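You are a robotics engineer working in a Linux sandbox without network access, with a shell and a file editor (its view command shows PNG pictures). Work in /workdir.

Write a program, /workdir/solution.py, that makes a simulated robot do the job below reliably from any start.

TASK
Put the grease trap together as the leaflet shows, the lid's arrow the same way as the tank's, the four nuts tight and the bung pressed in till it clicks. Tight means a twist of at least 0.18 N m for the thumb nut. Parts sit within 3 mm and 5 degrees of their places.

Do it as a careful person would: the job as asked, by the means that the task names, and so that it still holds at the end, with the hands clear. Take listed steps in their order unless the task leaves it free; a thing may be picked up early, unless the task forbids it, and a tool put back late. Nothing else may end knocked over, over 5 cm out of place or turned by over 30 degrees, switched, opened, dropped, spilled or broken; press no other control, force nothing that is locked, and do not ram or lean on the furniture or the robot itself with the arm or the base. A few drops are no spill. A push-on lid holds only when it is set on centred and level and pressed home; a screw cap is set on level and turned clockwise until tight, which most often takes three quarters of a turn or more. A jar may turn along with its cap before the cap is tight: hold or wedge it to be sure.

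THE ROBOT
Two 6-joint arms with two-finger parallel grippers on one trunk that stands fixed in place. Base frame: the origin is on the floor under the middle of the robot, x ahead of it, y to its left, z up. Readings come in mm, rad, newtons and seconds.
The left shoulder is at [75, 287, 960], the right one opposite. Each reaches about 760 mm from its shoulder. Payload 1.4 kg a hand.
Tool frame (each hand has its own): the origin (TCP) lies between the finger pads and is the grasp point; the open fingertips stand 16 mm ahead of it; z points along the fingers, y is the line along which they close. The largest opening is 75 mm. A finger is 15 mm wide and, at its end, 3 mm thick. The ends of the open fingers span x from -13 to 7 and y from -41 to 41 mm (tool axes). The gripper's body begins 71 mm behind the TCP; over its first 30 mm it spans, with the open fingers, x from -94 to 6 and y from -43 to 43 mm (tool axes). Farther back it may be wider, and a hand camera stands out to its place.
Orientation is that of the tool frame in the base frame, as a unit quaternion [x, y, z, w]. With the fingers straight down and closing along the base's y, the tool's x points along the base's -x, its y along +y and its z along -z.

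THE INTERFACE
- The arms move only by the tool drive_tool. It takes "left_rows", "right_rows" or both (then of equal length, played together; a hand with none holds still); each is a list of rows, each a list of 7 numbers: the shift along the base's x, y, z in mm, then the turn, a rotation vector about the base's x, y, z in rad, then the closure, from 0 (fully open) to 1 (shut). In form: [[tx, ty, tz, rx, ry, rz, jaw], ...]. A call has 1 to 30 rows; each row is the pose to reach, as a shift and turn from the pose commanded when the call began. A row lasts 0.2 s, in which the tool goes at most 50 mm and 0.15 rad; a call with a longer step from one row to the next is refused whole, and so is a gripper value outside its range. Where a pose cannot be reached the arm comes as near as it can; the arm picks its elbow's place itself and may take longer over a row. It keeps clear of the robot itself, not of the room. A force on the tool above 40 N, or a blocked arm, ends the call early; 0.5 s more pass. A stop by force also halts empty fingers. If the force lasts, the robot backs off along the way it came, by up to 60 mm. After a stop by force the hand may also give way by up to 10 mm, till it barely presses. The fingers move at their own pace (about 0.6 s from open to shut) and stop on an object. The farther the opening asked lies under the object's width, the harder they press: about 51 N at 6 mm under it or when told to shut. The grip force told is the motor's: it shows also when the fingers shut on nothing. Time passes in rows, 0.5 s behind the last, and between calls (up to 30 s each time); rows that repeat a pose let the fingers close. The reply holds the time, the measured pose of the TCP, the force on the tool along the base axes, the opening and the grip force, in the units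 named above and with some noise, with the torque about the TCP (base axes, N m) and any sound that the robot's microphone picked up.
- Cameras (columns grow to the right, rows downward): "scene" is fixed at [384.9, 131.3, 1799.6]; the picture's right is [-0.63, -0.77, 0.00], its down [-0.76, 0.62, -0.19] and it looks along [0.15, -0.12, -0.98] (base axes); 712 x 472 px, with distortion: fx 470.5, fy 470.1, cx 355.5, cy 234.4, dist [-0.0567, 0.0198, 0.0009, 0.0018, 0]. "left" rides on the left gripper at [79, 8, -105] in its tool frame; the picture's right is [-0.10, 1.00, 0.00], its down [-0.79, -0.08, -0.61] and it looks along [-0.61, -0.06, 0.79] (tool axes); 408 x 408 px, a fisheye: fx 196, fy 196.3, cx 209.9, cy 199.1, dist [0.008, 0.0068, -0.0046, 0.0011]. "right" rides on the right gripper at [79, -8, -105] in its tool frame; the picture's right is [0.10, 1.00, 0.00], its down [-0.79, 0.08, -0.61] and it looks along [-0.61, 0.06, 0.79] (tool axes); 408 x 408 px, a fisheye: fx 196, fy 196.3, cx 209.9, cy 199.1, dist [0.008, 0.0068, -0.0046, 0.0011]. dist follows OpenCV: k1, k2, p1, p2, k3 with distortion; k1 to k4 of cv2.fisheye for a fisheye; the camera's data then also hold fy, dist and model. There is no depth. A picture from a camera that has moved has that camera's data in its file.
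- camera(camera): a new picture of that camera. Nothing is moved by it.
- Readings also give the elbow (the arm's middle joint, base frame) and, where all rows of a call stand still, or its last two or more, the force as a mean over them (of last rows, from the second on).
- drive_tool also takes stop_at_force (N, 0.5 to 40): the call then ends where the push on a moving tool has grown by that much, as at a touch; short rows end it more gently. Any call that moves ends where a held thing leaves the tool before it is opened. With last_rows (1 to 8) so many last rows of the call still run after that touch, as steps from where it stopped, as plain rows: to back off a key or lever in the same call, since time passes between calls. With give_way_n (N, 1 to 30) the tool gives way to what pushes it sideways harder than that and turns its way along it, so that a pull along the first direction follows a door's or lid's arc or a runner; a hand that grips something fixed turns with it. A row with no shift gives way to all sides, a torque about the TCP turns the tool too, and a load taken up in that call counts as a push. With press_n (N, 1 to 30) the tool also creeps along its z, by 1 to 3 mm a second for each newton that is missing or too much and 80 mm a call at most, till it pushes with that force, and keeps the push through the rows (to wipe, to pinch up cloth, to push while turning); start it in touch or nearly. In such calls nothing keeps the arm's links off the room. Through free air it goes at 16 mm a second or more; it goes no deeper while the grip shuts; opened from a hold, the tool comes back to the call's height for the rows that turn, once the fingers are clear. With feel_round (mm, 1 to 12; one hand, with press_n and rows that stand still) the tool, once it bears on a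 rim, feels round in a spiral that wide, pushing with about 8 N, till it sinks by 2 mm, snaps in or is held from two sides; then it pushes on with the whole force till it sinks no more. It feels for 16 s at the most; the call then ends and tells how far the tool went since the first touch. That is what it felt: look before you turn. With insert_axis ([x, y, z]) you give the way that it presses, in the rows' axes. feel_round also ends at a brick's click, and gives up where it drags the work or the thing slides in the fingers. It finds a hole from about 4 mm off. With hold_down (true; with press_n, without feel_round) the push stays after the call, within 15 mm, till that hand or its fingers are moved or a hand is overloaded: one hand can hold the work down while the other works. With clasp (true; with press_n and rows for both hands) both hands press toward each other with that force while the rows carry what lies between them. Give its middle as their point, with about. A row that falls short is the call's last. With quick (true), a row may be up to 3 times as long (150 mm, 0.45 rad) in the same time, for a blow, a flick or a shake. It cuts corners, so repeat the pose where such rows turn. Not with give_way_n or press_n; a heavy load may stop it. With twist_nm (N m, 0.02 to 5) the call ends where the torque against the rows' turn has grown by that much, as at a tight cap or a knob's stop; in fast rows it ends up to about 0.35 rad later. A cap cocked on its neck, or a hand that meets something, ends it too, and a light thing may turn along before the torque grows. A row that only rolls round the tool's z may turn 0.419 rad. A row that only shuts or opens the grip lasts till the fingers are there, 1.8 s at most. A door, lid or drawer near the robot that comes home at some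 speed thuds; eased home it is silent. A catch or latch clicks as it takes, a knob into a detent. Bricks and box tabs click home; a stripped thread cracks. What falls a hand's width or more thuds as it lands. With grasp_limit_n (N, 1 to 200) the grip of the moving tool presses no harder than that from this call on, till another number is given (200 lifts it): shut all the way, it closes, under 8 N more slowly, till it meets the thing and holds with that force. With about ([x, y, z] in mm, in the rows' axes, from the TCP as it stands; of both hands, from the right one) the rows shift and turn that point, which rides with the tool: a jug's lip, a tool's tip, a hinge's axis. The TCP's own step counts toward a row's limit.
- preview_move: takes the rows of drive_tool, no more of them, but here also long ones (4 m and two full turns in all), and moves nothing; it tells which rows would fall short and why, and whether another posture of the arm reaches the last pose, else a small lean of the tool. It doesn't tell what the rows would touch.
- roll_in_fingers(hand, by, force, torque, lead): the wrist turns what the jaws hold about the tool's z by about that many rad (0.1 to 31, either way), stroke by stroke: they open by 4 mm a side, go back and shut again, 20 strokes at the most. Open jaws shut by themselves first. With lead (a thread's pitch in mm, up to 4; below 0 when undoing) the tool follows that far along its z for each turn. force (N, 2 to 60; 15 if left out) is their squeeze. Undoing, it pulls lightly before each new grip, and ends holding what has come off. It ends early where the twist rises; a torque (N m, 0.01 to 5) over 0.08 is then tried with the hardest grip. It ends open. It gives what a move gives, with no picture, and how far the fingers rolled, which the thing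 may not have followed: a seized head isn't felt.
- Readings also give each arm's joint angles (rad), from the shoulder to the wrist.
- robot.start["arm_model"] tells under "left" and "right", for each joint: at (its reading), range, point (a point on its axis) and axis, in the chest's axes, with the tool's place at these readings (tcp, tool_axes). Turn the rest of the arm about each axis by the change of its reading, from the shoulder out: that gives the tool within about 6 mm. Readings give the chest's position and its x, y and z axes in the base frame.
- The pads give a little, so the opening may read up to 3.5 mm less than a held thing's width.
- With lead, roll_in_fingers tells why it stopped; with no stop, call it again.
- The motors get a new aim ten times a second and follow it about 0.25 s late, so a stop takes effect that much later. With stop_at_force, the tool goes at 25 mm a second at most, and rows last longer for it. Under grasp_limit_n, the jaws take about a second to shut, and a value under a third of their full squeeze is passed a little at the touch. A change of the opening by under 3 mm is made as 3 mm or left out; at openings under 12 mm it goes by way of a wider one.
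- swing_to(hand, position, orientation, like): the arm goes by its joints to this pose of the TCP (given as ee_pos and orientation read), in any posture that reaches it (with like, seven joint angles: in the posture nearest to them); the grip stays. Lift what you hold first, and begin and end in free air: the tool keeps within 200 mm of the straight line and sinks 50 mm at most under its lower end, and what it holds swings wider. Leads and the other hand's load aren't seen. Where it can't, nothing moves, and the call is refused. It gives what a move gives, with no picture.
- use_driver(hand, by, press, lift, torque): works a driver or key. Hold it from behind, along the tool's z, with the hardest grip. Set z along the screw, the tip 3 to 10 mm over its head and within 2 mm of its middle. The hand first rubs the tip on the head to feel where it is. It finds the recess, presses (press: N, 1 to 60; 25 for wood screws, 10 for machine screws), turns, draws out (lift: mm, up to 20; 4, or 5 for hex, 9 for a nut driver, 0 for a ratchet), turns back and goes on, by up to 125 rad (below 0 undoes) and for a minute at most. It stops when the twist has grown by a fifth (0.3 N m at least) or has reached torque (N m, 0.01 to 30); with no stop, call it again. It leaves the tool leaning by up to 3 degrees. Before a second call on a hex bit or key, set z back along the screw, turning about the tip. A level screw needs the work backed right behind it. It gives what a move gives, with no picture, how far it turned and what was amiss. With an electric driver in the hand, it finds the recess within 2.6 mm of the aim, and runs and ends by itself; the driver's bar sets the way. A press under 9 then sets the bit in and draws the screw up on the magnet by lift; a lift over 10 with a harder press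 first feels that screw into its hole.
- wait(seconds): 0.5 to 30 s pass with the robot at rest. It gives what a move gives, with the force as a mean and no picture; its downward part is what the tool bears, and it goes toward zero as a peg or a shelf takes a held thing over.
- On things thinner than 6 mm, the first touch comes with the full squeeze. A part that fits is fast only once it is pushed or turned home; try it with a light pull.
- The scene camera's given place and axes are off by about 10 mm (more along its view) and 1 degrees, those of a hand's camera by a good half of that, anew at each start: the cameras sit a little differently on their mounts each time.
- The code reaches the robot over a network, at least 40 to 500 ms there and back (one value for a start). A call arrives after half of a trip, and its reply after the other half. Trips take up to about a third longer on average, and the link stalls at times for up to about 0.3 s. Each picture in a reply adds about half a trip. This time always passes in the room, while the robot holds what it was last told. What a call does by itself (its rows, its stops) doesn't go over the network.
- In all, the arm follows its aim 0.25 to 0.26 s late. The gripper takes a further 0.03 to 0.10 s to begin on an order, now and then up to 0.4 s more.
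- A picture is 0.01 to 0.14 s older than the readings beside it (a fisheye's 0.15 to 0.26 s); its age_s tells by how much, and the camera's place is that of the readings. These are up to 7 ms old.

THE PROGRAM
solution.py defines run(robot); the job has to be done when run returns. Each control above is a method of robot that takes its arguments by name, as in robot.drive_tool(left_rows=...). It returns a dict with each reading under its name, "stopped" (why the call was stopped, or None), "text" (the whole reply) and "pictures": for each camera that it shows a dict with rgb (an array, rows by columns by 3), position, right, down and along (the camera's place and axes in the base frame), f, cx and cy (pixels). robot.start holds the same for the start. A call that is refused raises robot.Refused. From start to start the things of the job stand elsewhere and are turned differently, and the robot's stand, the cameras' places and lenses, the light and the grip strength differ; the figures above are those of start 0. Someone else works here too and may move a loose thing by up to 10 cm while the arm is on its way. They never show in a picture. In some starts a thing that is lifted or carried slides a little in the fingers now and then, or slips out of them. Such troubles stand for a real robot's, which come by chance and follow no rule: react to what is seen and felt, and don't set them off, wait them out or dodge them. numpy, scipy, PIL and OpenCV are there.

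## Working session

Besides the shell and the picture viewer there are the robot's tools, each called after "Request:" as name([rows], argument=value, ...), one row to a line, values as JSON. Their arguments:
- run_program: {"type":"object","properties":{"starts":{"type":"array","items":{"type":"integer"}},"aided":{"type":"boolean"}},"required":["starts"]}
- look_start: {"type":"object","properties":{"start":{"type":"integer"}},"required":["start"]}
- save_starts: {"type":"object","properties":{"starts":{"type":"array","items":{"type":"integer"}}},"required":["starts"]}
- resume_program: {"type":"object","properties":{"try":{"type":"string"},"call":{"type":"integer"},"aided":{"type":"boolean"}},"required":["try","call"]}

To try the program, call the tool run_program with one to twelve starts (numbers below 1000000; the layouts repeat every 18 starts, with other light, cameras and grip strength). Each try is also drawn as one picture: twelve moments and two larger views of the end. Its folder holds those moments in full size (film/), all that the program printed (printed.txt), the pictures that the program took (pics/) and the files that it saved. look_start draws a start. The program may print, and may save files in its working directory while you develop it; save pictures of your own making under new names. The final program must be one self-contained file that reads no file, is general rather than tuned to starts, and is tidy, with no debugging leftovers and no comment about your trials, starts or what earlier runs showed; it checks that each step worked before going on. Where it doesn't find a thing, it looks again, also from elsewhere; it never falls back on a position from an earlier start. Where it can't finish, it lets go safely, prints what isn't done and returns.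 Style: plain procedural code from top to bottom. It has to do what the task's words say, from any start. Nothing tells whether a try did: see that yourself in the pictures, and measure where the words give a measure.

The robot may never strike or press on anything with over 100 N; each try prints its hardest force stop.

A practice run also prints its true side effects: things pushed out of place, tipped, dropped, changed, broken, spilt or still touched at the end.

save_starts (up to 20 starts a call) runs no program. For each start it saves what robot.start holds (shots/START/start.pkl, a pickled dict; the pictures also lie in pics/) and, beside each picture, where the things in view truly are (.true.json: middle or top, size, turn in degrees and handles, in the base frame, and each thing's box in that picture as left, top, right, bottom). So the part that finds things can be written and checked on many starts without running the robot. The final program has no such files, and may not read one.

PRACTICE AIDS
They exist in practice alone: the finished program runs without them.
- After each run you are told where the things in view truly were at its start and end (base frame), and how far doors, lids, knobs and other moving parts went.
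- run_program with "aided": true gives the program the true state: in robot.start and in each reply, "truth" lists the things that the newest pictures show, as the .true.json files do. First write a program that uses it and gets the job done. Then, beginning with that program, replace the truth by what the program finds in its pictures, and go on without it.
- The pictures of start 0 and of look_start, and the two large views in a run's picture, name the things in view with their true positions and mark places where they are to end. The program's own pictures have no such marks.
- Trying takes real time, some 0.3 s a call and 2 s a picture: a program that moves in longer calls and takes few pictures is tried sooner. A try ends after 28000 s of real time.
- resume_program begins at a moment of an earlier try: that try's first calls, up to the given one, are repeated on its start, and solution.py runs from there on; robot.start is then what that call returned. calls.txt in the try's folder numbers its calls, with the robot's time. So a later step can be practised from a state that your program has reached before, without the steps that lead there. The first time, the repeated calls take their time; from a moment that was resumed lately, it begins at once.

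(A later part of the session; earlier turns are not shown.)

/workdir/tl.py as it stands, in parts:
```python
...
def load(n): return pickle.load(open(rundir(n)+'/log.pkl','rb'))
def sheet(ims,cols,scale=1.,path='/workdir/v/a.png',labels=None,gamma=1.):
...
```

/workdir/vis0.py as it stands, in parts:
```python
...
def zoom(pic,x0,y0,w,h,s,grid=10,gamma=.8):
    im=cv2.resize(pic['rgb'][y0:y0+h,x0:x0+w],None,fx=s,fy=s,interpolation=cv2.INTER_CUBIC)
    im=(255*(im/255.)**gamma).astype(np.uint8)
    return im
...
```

View /workdir/v/a.png

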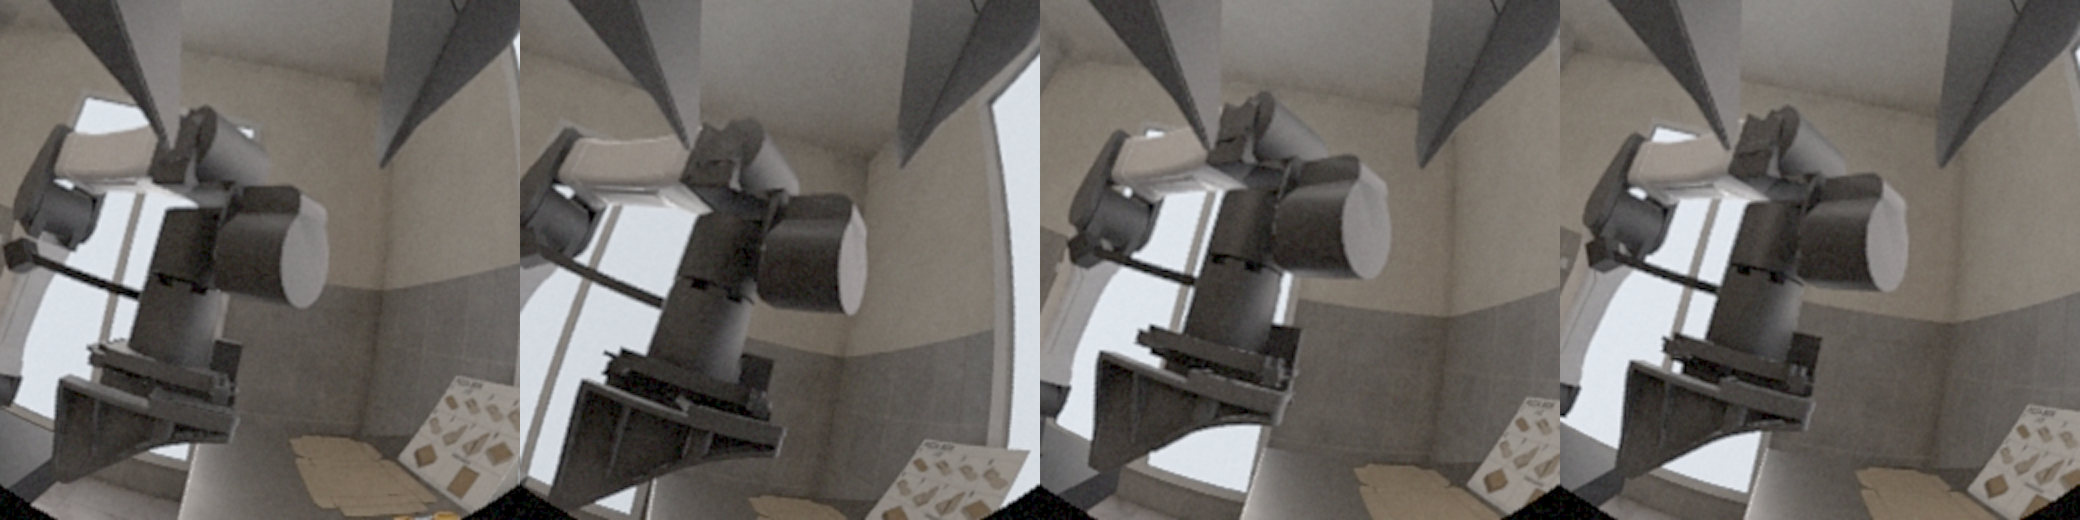

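View /workdir/v/b.png

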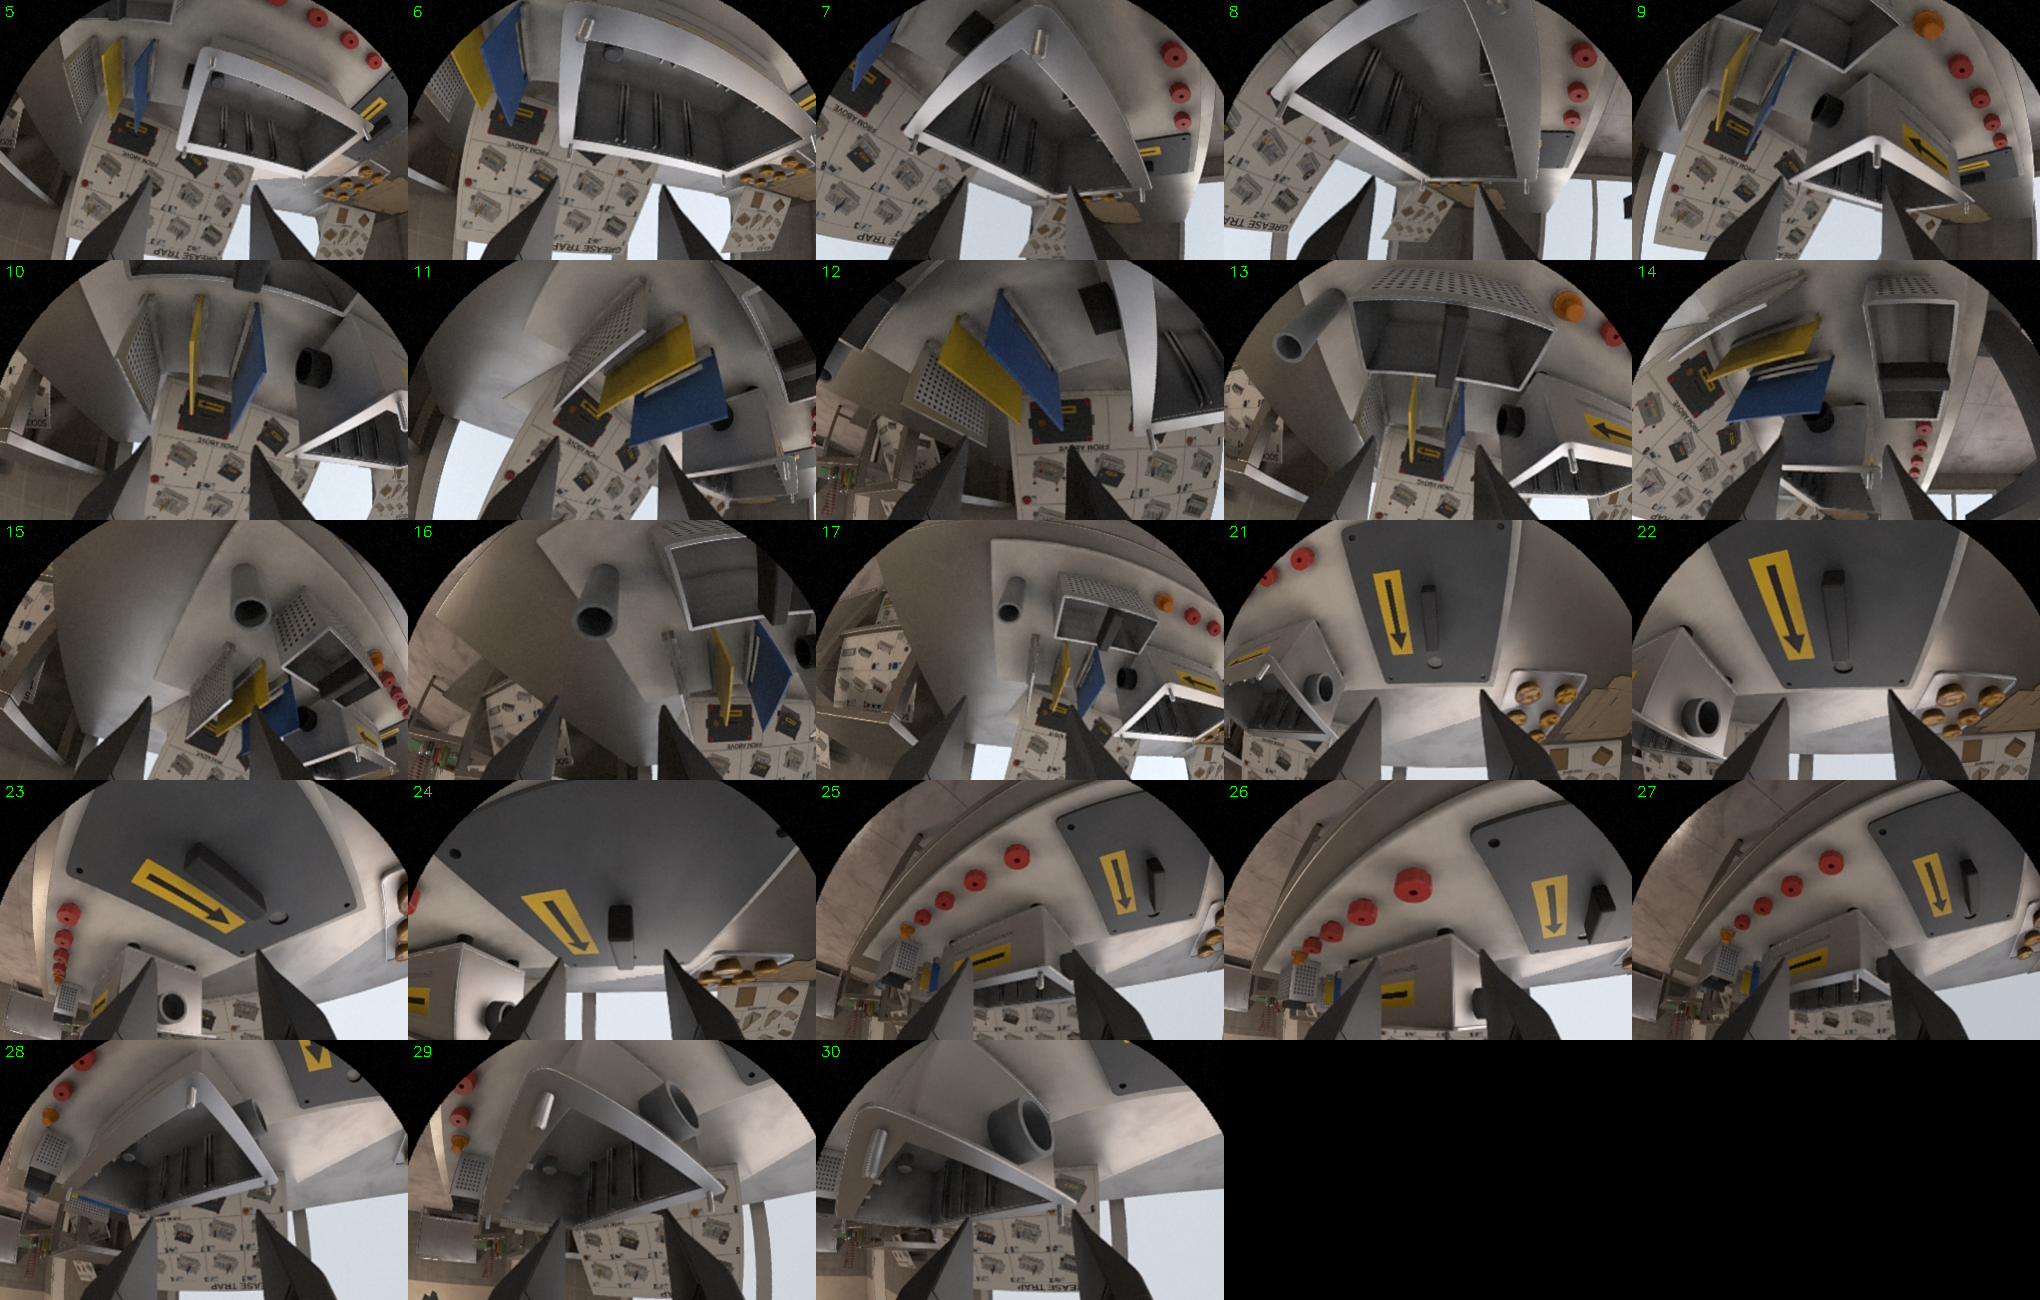

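```bash
cd /workdir; ls; cat exp/base.py; cat exp/kin2.py; cat vis0.py; cat tl.py; ls runs
```

```text
ba0.py
exp
kin.py
pics
runs
shots
solution.py
start0
tl.py
v
vis0.py
import numpy as np, cv2, pickle, time
from scipy.spatial.transform import Rotation as Rot
np.set_printoptions(precision=2,suppress=True,linewidth=200)
LOG=[]
def rotz(a): return Rot.from_rotvec([0,0,a]).as_matrix()
def roty(a): return Rot.from_rotvec([0,a,0]).as_matrix()
DOWN=np.diag([-1.,1,-1])
def ori(yaw,tilt): return rotz(np.radians(yaw))@roty(-np.radians(tilt))@DOWN
def pose(r,h): return np.array(r[h+'_ee_pos'],float),Rot.from_quat(r[h+'_orientation']).as_matrix()
class S: pass
def init(robot):
    S.robot=robot;S.last=robot.start;S.jaw={'left':0.,'right':0.}
def go(h,p,R,jaw=None,step=35,rstep=0.11,hold=2,**k):
    p0,R0=pose(S.last,h)
    d=np.array(p)-p0;rv=Rot.from_matrix(R@R0.T).as_rotvec()
    if jaw is not None:S.jaw[h]=jaw
    n=int(max(1,np.ceil(np.linalg.norm(d)/step),np.ceil(np.linalg.norm(rv)/rstep)))
    n=min(n,30-hold)
    rows=[[*(d*min(i,n)/n),*(rv*min(i,n)/n),S.jaw[h]] for i in range(1,n+1+hold)]
    t=time.time()
    S.last=S.robot.drive_tool(**{h+'_rows':[[float(x) for x in r] for r in rows]},**k)
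    p1,R1=pose(S.last,h)
    print('go',h,np.array(p),'err',p1-p,np.degrees(Rot.from_matrix(R1@R.T).as_rotvec()),'F',S.last[h+'_contact_force'],'stop',S.last['stopped'],'pics',list(S.last.get('pictures',{})),'t',S.last['time_s'])
    return S.last
def snap(c,tag=''):
    r=S.robot.camera(camera=c)
    LOG.append(dict(tag=tag,cam=c,pic=r['pictures'][c],truth=r.get('truth'),read={k:v for k,v in S.last.items() if k not in('pictures','truth')}))
    return r
def save(): pickle.dump(LOG,open('log.pkl','wb'))
def thing(n): return [t for t in S.robot.start['truth'] if t['name']==n][0] if isinstance(S.robot.start['truth'],list) else None
import numpy as np
from scipy.spatial.transform import Rotation as Rot
SIDE={'left':1.,'right':-1.}
LOW=np.array([-2.58309,-1.53589,0.03491,-1.53589,0.03491,-2.05949])
HIGH=np.array([3.01942,2.05949,3.05433,1.53589,3.10669,2.05949])
def rx(a):c,s=np.cos(a),np.sin(a);return np.array([[1,0,0],[0,c,-s],[0,s,c]])
def ry(a):c,s=np.cos(a),np.sin(a);return np.array([[c,0,s],[0,1,0],[-s,0,c]])
def rz(a):c,s=np.cos(a),np.sin(a);return np.array([[c,-s,0],[s,c,0],[0,0,1]])
def fk(h,q,full=False):
    s=SIDE[h];R=rz(-s*q[0]);p0=np.array([60,300*s,960.]);p=p0+R@[20,0,0];P=[p0,p];A=[np.array([0,0,-s]),R[:,1]]
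    R=R@ry(q[1]);p=p+R@[0,0,264];P.append(p);A.append(R[:,1])
    R=R@ry(q[2]-np.pi/2);p=p+R@[245,0,60];P.append(p);A.append(R[:,1])
    R=R@ry(q[3]-np.pi/2);p=p+R@[0,0,-74];P.append(p);A.append(s*R[:,0])
    R=R@rx(s*(q[4]-np.pi/2));P.append(p);A.append(s*R[:,2])
    R=R@rz(s*q[5]);p=p+R@[-44,0,-166.3];R=R@np.diag([-1.,1,-1])
    return (p,R,np.array(P),np.array(A)) if full else (p,R)
def ik(h,p,R):
    s=SIDE[h];w=p-R@[44,0,166.3]-[60,300*s,960.]
    az=np.arctan2(w[1],w[0]);M=rz(-az)@R@np.diag([-1.,1,-1])
    b=np.arcsin(-np.clip(M[1,2],-1,1));pit=np.arctan2(M[0,2],M[2,2]);c=np.arctan2(M[1,0],M[1,1])
    x=np.hypot(w[0],w[1])-20+74*np.sin(pit);z=w[2]+74*np.cos(pit)
    d=np.hypot(x,z);L=np.hypot(245,60)
    e=np.arccos(np.clip((d*d-264**2-L*L)/(2*264*L),-1,1))
    q2=np.arctan2(x,z)-np.arctan2(L*np.sin(e),264+L*np.cos(e));q3=e+np.arctan2(60,245)
    return np.array([-s*az,q2,q3,pit+np.pi-q2-q3,s*b+np.pi/2,s*c]),d
def jq(r,h): return np.array(r[h+'_joint angles'])[[0,1,3,4,5,6]]
import numpy as np, cv2
from scipy.spatial.transform import Rotation as Rot
from scipy.ndimage import map_coordinates, uniform_filter1d
from scipy.optimize import least_squares
import sys; sys.path.insert(0,'/workdir/exp')
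from kin2 import *
def T(R=np.eye(3),p=(0,0,0)):
    M=np.eye(4);M[:3,:3]=R;M[:3,3]=p;return M
def inv(M): return T(M[:3,:3].T,-M[:3,:3].T@M[:3,3])
def tf(M,P): return np.asarray(P,float)@M[:3,:3].T+M[:3,3]
def dT(x): return T(Rot.from_rotvec(x[3:6]).as_matrix(),x[:3])
def campose(pic):
    u,_,v=np.linalg.svd(np.column_stack([pic['right'],pic['down'],pic['along']]));return T(u@v,pic['position'])
def proj(pic,X):
    k=pic['dist']
    if pic['model']=='fisheye':
        r=np.hypot(X[...,0],X[...,1])+1e-9;t=np.arctan2(r,X[...,2]);t2=t*t
        s=t*(1+t2*(k[0]+t2*(k[1]+t2*(k[2]+t2*k[3]))))/r;x=X[...,0]*s;y=X[...,1]*s
    else:
        a=X[...,0]/X[...,2];b=X[...,1]/X[...,2];r2=a*a+b*b;s=1+r2*(k[0]+r2*(k[1]+r2*k[4]))
        x=a*s+2*k[2]*a*b+k[3]*(r2+2*a*a);y=b*s+k[2]*(r2+2*b*b)+2*k[3]*a*b
    return np.stack([pic['cx']+pic['f']*x,pic['cy']+pic['fy']*y],-1)
def ray(pic,uv):
    uv=np.asarray(uv,float);x=(uv[...,0]-pic['cx'])/pic['f'];y=(uv[...,1]-pic['cy'])/pic['fy'];k=pic['dist']
    d=np.hypot(x,y)+1e-12;t=d.copy()
    for _ in range(8): t2=t*t;t=d/(1+t2*(k[0]+t2*(k[1]+t2*(k[2]+t2*k[3]))))
    return np.stack([np.sin(t)*x/d,np.sin(t)*y/d,np.cos(t)],-1)
def ortho(pic,C,o,ex,ey,w,h,s):
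    a,b=np.meshgrid(np.arange(0,w,1/s),np.arange(0,h,1/s))
    P=np.array(o)+a[...,None]*np.array(ex)+b[...,None]*np.array(ey)
    uv=proj(pic,tf(inv(C),P)).astype(np.float32)
    return cv2.remap(pic['rgb'],uv[...,0],uv[...,1],cv2.INTER_CUBIC)
def zoom(pic,x0,y0,w,h,s,grid=10,gamma=.8):
    im=cv2.resize(pic['rgb'][y0:y0+h,x0:x0+w],None,fx=s,fy=s,interpolation=cv2.INTER_CUBIC)
    im=(255*(im/255.)**gamma).astype(np.uint8)
    return im
def tankframe(l):
    t=[t for t in l['truth'] if 'tank' in t['name']][0]
    return T(rz(np.radians(t['yaw'])),t['centre'][:2]+[752.])
import pickle,cv2,numpy as np,glob,sys
np.set_printoptions(precision=2,suppress=True,linewidth=200)
def rundir(n): return glob.glob('/workdir/runs/%03d_*'%int(n))[0]
def load(n): return pickle.load(open(rundir(n)+'/log.pkl','rb'))
def sheet(ims,cols,scale=1.,path='/workdir/v/a.png',labels=None,gamma=1.):
    out=[]
    for i,im in enumerate(ims):
        im=np.ascontiguousarray(im[:,:,::-1])
        if gamma!=1: im=(255*(im/255.)**gamma).astype(np.uint8)
        if scale!=1: im=cv2.resize(im,None,fx=scale,fy=scale,interpolation=cv2.INTER_CUBIC if scale>1 else cv2.INTER_AREA)
        if labels is not None: cv2.putText(im,str(labels[i]),(4,16),0,0.5,(0,255,0),1)
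        out.append(im)
    H=max(o.shape[0] for o in out);W=max(o.shape[1] for o in out)
    out=[np.pad(o,((0,H-o.shape[0]),(0,W-o.shape[1]),(0,0))) for o in out]
    while len(out)%cols: out.append(np.zeros_like(out[0]))
    cv2.imwrite(path,np.vstack([np.hstack(out[i:i+cols]) for i in range(0,len(out),cols)]))
002_start16
003_start1
004_start1
005_start11
006_start11
007_start11
008_start6
009_start5
```

View /workdir/start0/pics/000_scene.png

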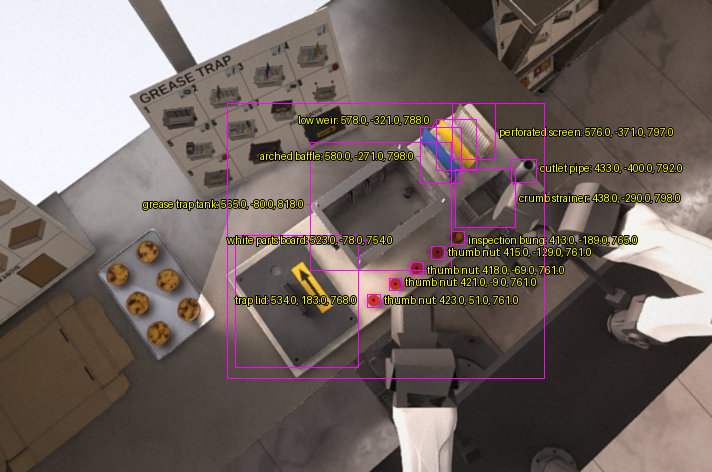

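```bash
cd /workdir; cat > s1.py <<'E'
from tl import *
L=load(9)
idx=[5,7,9,11,13,15,17,21,23,25,27,29]
sheet([L[i]['pic']['rgb'] for i in idx],4,1.0,labels=idx,gamma=.8)
for i in idx: print(i,L[i]['tag'],L[i]['cam'],np.array(L[i]['pic']['position']))
print(L[5]['pic'].keys())
E
python3 s1.py; cat ba0.py | head -60
```

```text
5 view right [ 406.7 -175.  1046.6]
7 view right [ 464.  -193.2  949.1]
9 view right [ 396.9 -258.9  945.7]
11 view right [ 487.  -378.4  933.8]
13 view right [ 384.8 -274.7  934.8]
15 view right [ 399.4 -418.8  953.2]
17 view right [ 338.9 -348.7 1020.1]
21 view left [405.3 228.6 974.1]
23 view left [435.6 274.8 890.8]
25 view left [306.8 149.1 937.3]
27 view left [307.3 157.5 939.3]
29 view left [470.7 115.3 930.6]
dict_keys(['position', 'right', 'down', 'along', 'f', 'cx', 'cy', 'fy', 'dist', 'model', 'age_s', 'rgb'])
from tl import *;from vis0 import *
L=load(5)
conv={3:(0,0,3,50,0),21:(1020,0,3,50,0),7:(0,690,2.5,0,20),30:(1020,690,3,70,0)}
O={3:dict(ipm=(131,385),imm=(645,325),imp=(619,548),ipp=(230,583),bpm=(124,370),tpm=(105,388),bmm=(648,293),tmm=(662,307),bmp=(620,566),tmp=(626,588),sp=(262,408),n0=(631,101),n1=(506,101),n2=(377,114),n3=(256,138)),
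21:dict(ipm=(1203,208),imm=(1823,266),imp=(1711,475),ipp=(1276,436),bpm=(1194,180),tpm=(1174,203),bmm=(1841,237),tmm=(1859,265),bmp=(1707,492),tmp=(1709,523),bpp=(1277,455),tpp=(1268,477),sp=(1341,243),g2=(1408,316),g1=(1489,323),g0=(1569,325)),
7:dict(ipm=(122,848),imm=(874,780),imp=(758,1033),ipp=(284,1071),bpm=(104,816),tpm=(73,850),bmm=(889,742),tmm=(929,772),bmp=(754,1050),tmp=(760,1080),bpp=(291,1088),tpp=(285,1116),sp=(314,853),g2=(402,912),g1=(488,901),g0=(574,894)),
30:dict(ipm=(1405,771),imm=(1799,1212),ipp=(1168,1076),bpm=(1441,728),tpm=(1436,745),bpp=(1149,1098),tpp=(1134,1131),bmm=(1833,1208),tmm=(1836,1240),bmp=(1551,1294),tmp=(1552,1322),sp=(1364,865),g2=(1343,968),g1=(1419,1017),g0=(1487,1065),n2=(1835,804),n1=(1884,919),n0=(1913,1010))}
g0=dict(iu=105,iv=64,zf=114,su=112,sv=76,spu=85,spv=0,spz=25,g0=-30,g1=10,g2=50,gv=56,gz=8,zt=132)
names=list(g0)
def pt(k,g):
    s={'p':1,'m':-1}
    if k[0]=='i': return [s[k[1]]*g['iu'],s[k[2]]*g['iv'],g['zf']]
    if k[0]=='b': return [s[k[1]]*g['su'],s[k[2]]*g['sv'],g['zf']]
    if k[0]=='t': return [s[k[1]]*g['su'],s[k[2]]*g['sv'],g['zt']]
    if k=='sp': return [g['spu'],g['spv'],g['spz']]
    if k[0]=='g': return [g[k],g['gv'],g['gz']]
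    return [-125+60*int(k[1]),-147,18]
def res(x):
    g=dict(zip(names,x));r=[]
    for j,v in enumerate(O):
        C=inv(tankframe(L[v]))@campose(L[v]['pic'])@dT(x[len(names)+6*j:][:6]);ox,oy,s,x0,y0=conv[v]
        for k,(X,Y) in O[v].items():
            r+=list(proj(L[v]['pic'],tf(inv(C),pt(k,g)))-[(X-ox+.5)/s-.5+x0,(Y-oy+.5)/s-.5+y0])
    return np.array(r+[(g['zt']-131.5)*1])
s=least_squares(res,np.r_[list(g0.values()),np.zeros(24)],loss='soft_l1',x_scale=np.r_[np.ones(len(names)),np.tile([1,1,1,.005,.005,.005],4)])
print({k:round(float(v),1) for k,v in zip(names,s.x)},np.sqrt(np.mean(s.fun**2)));print(s.x[len(names):].reshape(4,6)*[1,1,1,57.3,57.3,57.3])
ims=[]
for j,v in enumerate(O):
    C=inv(tankframe(L[v]))@campose(L[v]['pic'])@dT(s.x[len(names)+6*j:][:6])
    if v in(21,30): ims.append(ortho(L[v]['pic'],C,[-140,100,s.x[2]],[1,0,0],[0,-1,0],280,200,3))
sheet(ims,2)
```

View /workdir/v/a.png

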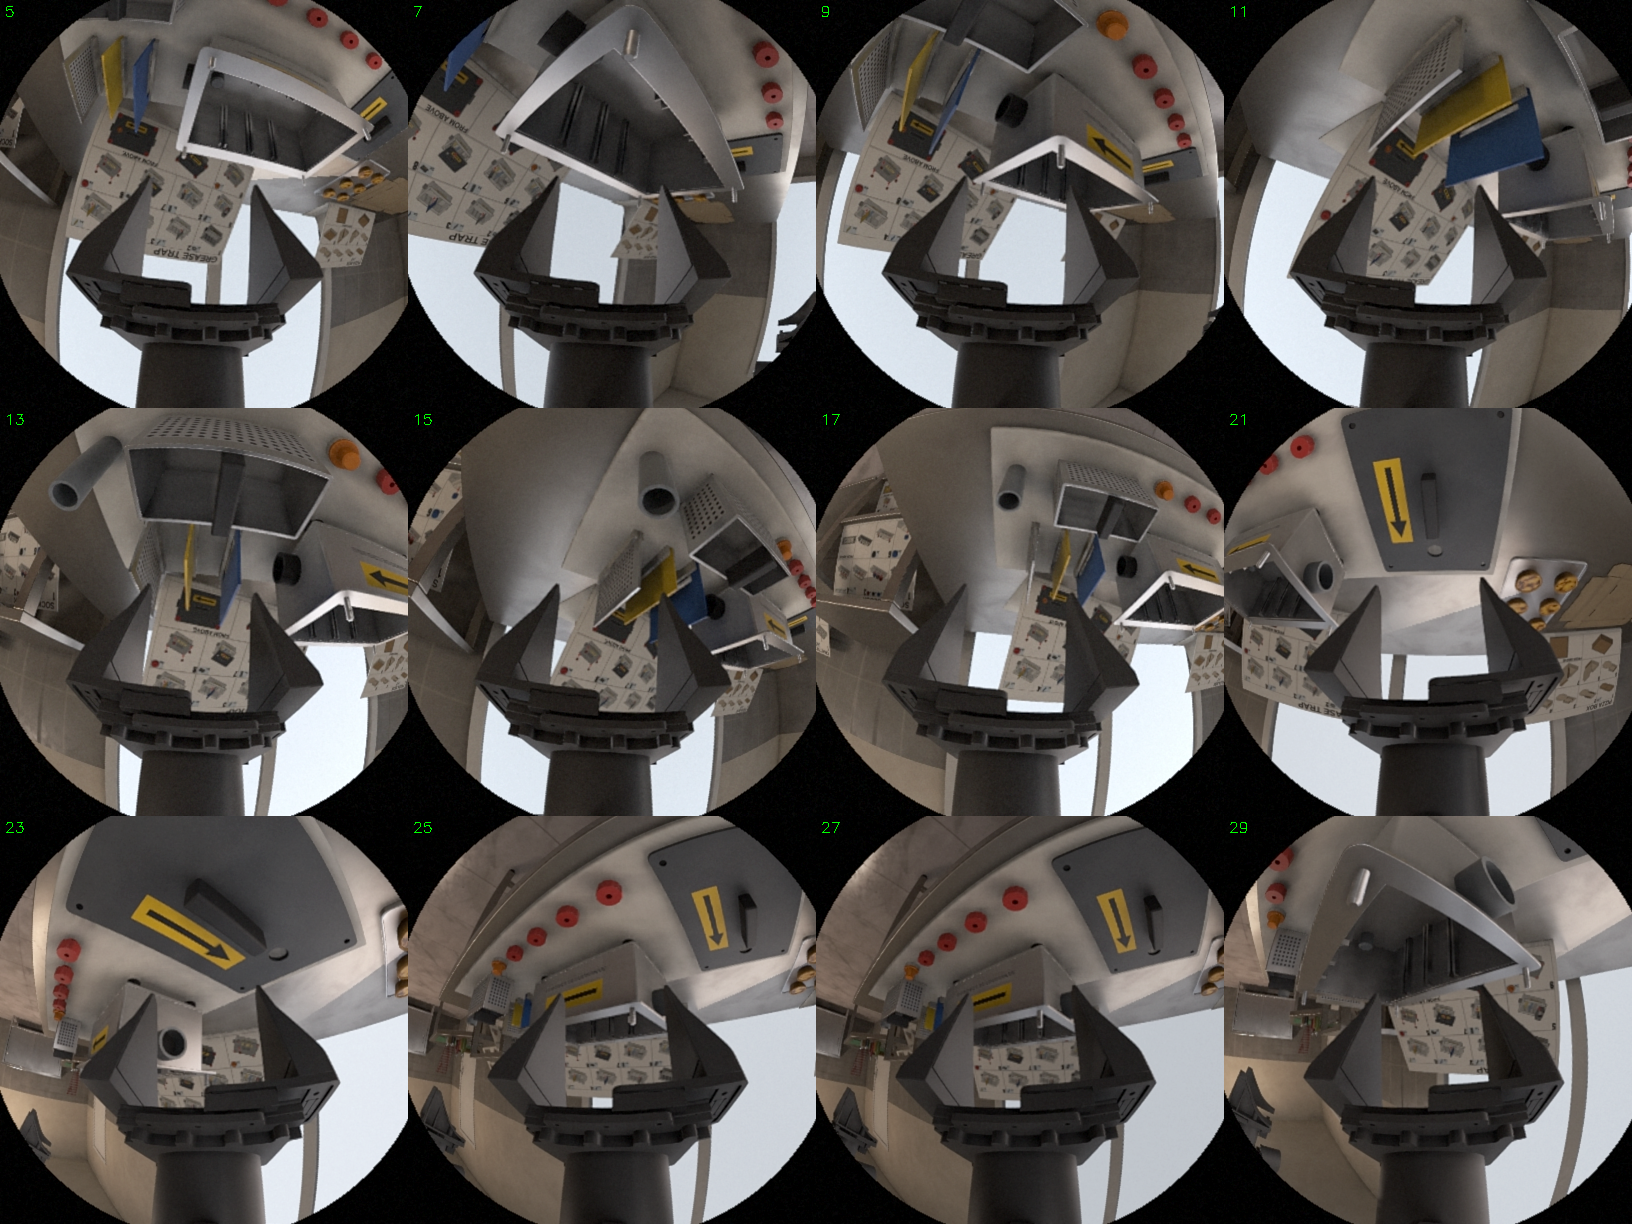

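```bash
cd /workdir; cat > s1.py <<'E'
from tl import *;from vis0 import *
L=load(9)
def z(i,x,y,w,h,s,g=.6): return zoom(L[i]['pic'],x,y,w,h,s,gamma=g)
sheet([z(7,100,10,200,160,4,.5),z(29,90,20,200,160,4,.5),z(23,100,40,200,160,4),z(13,110,0,200,160,4),z(11,130,10,200,160,4),z(9,240,0,100,80,8)],2)
E
python3 s1.py
```

```text
(no output)
```

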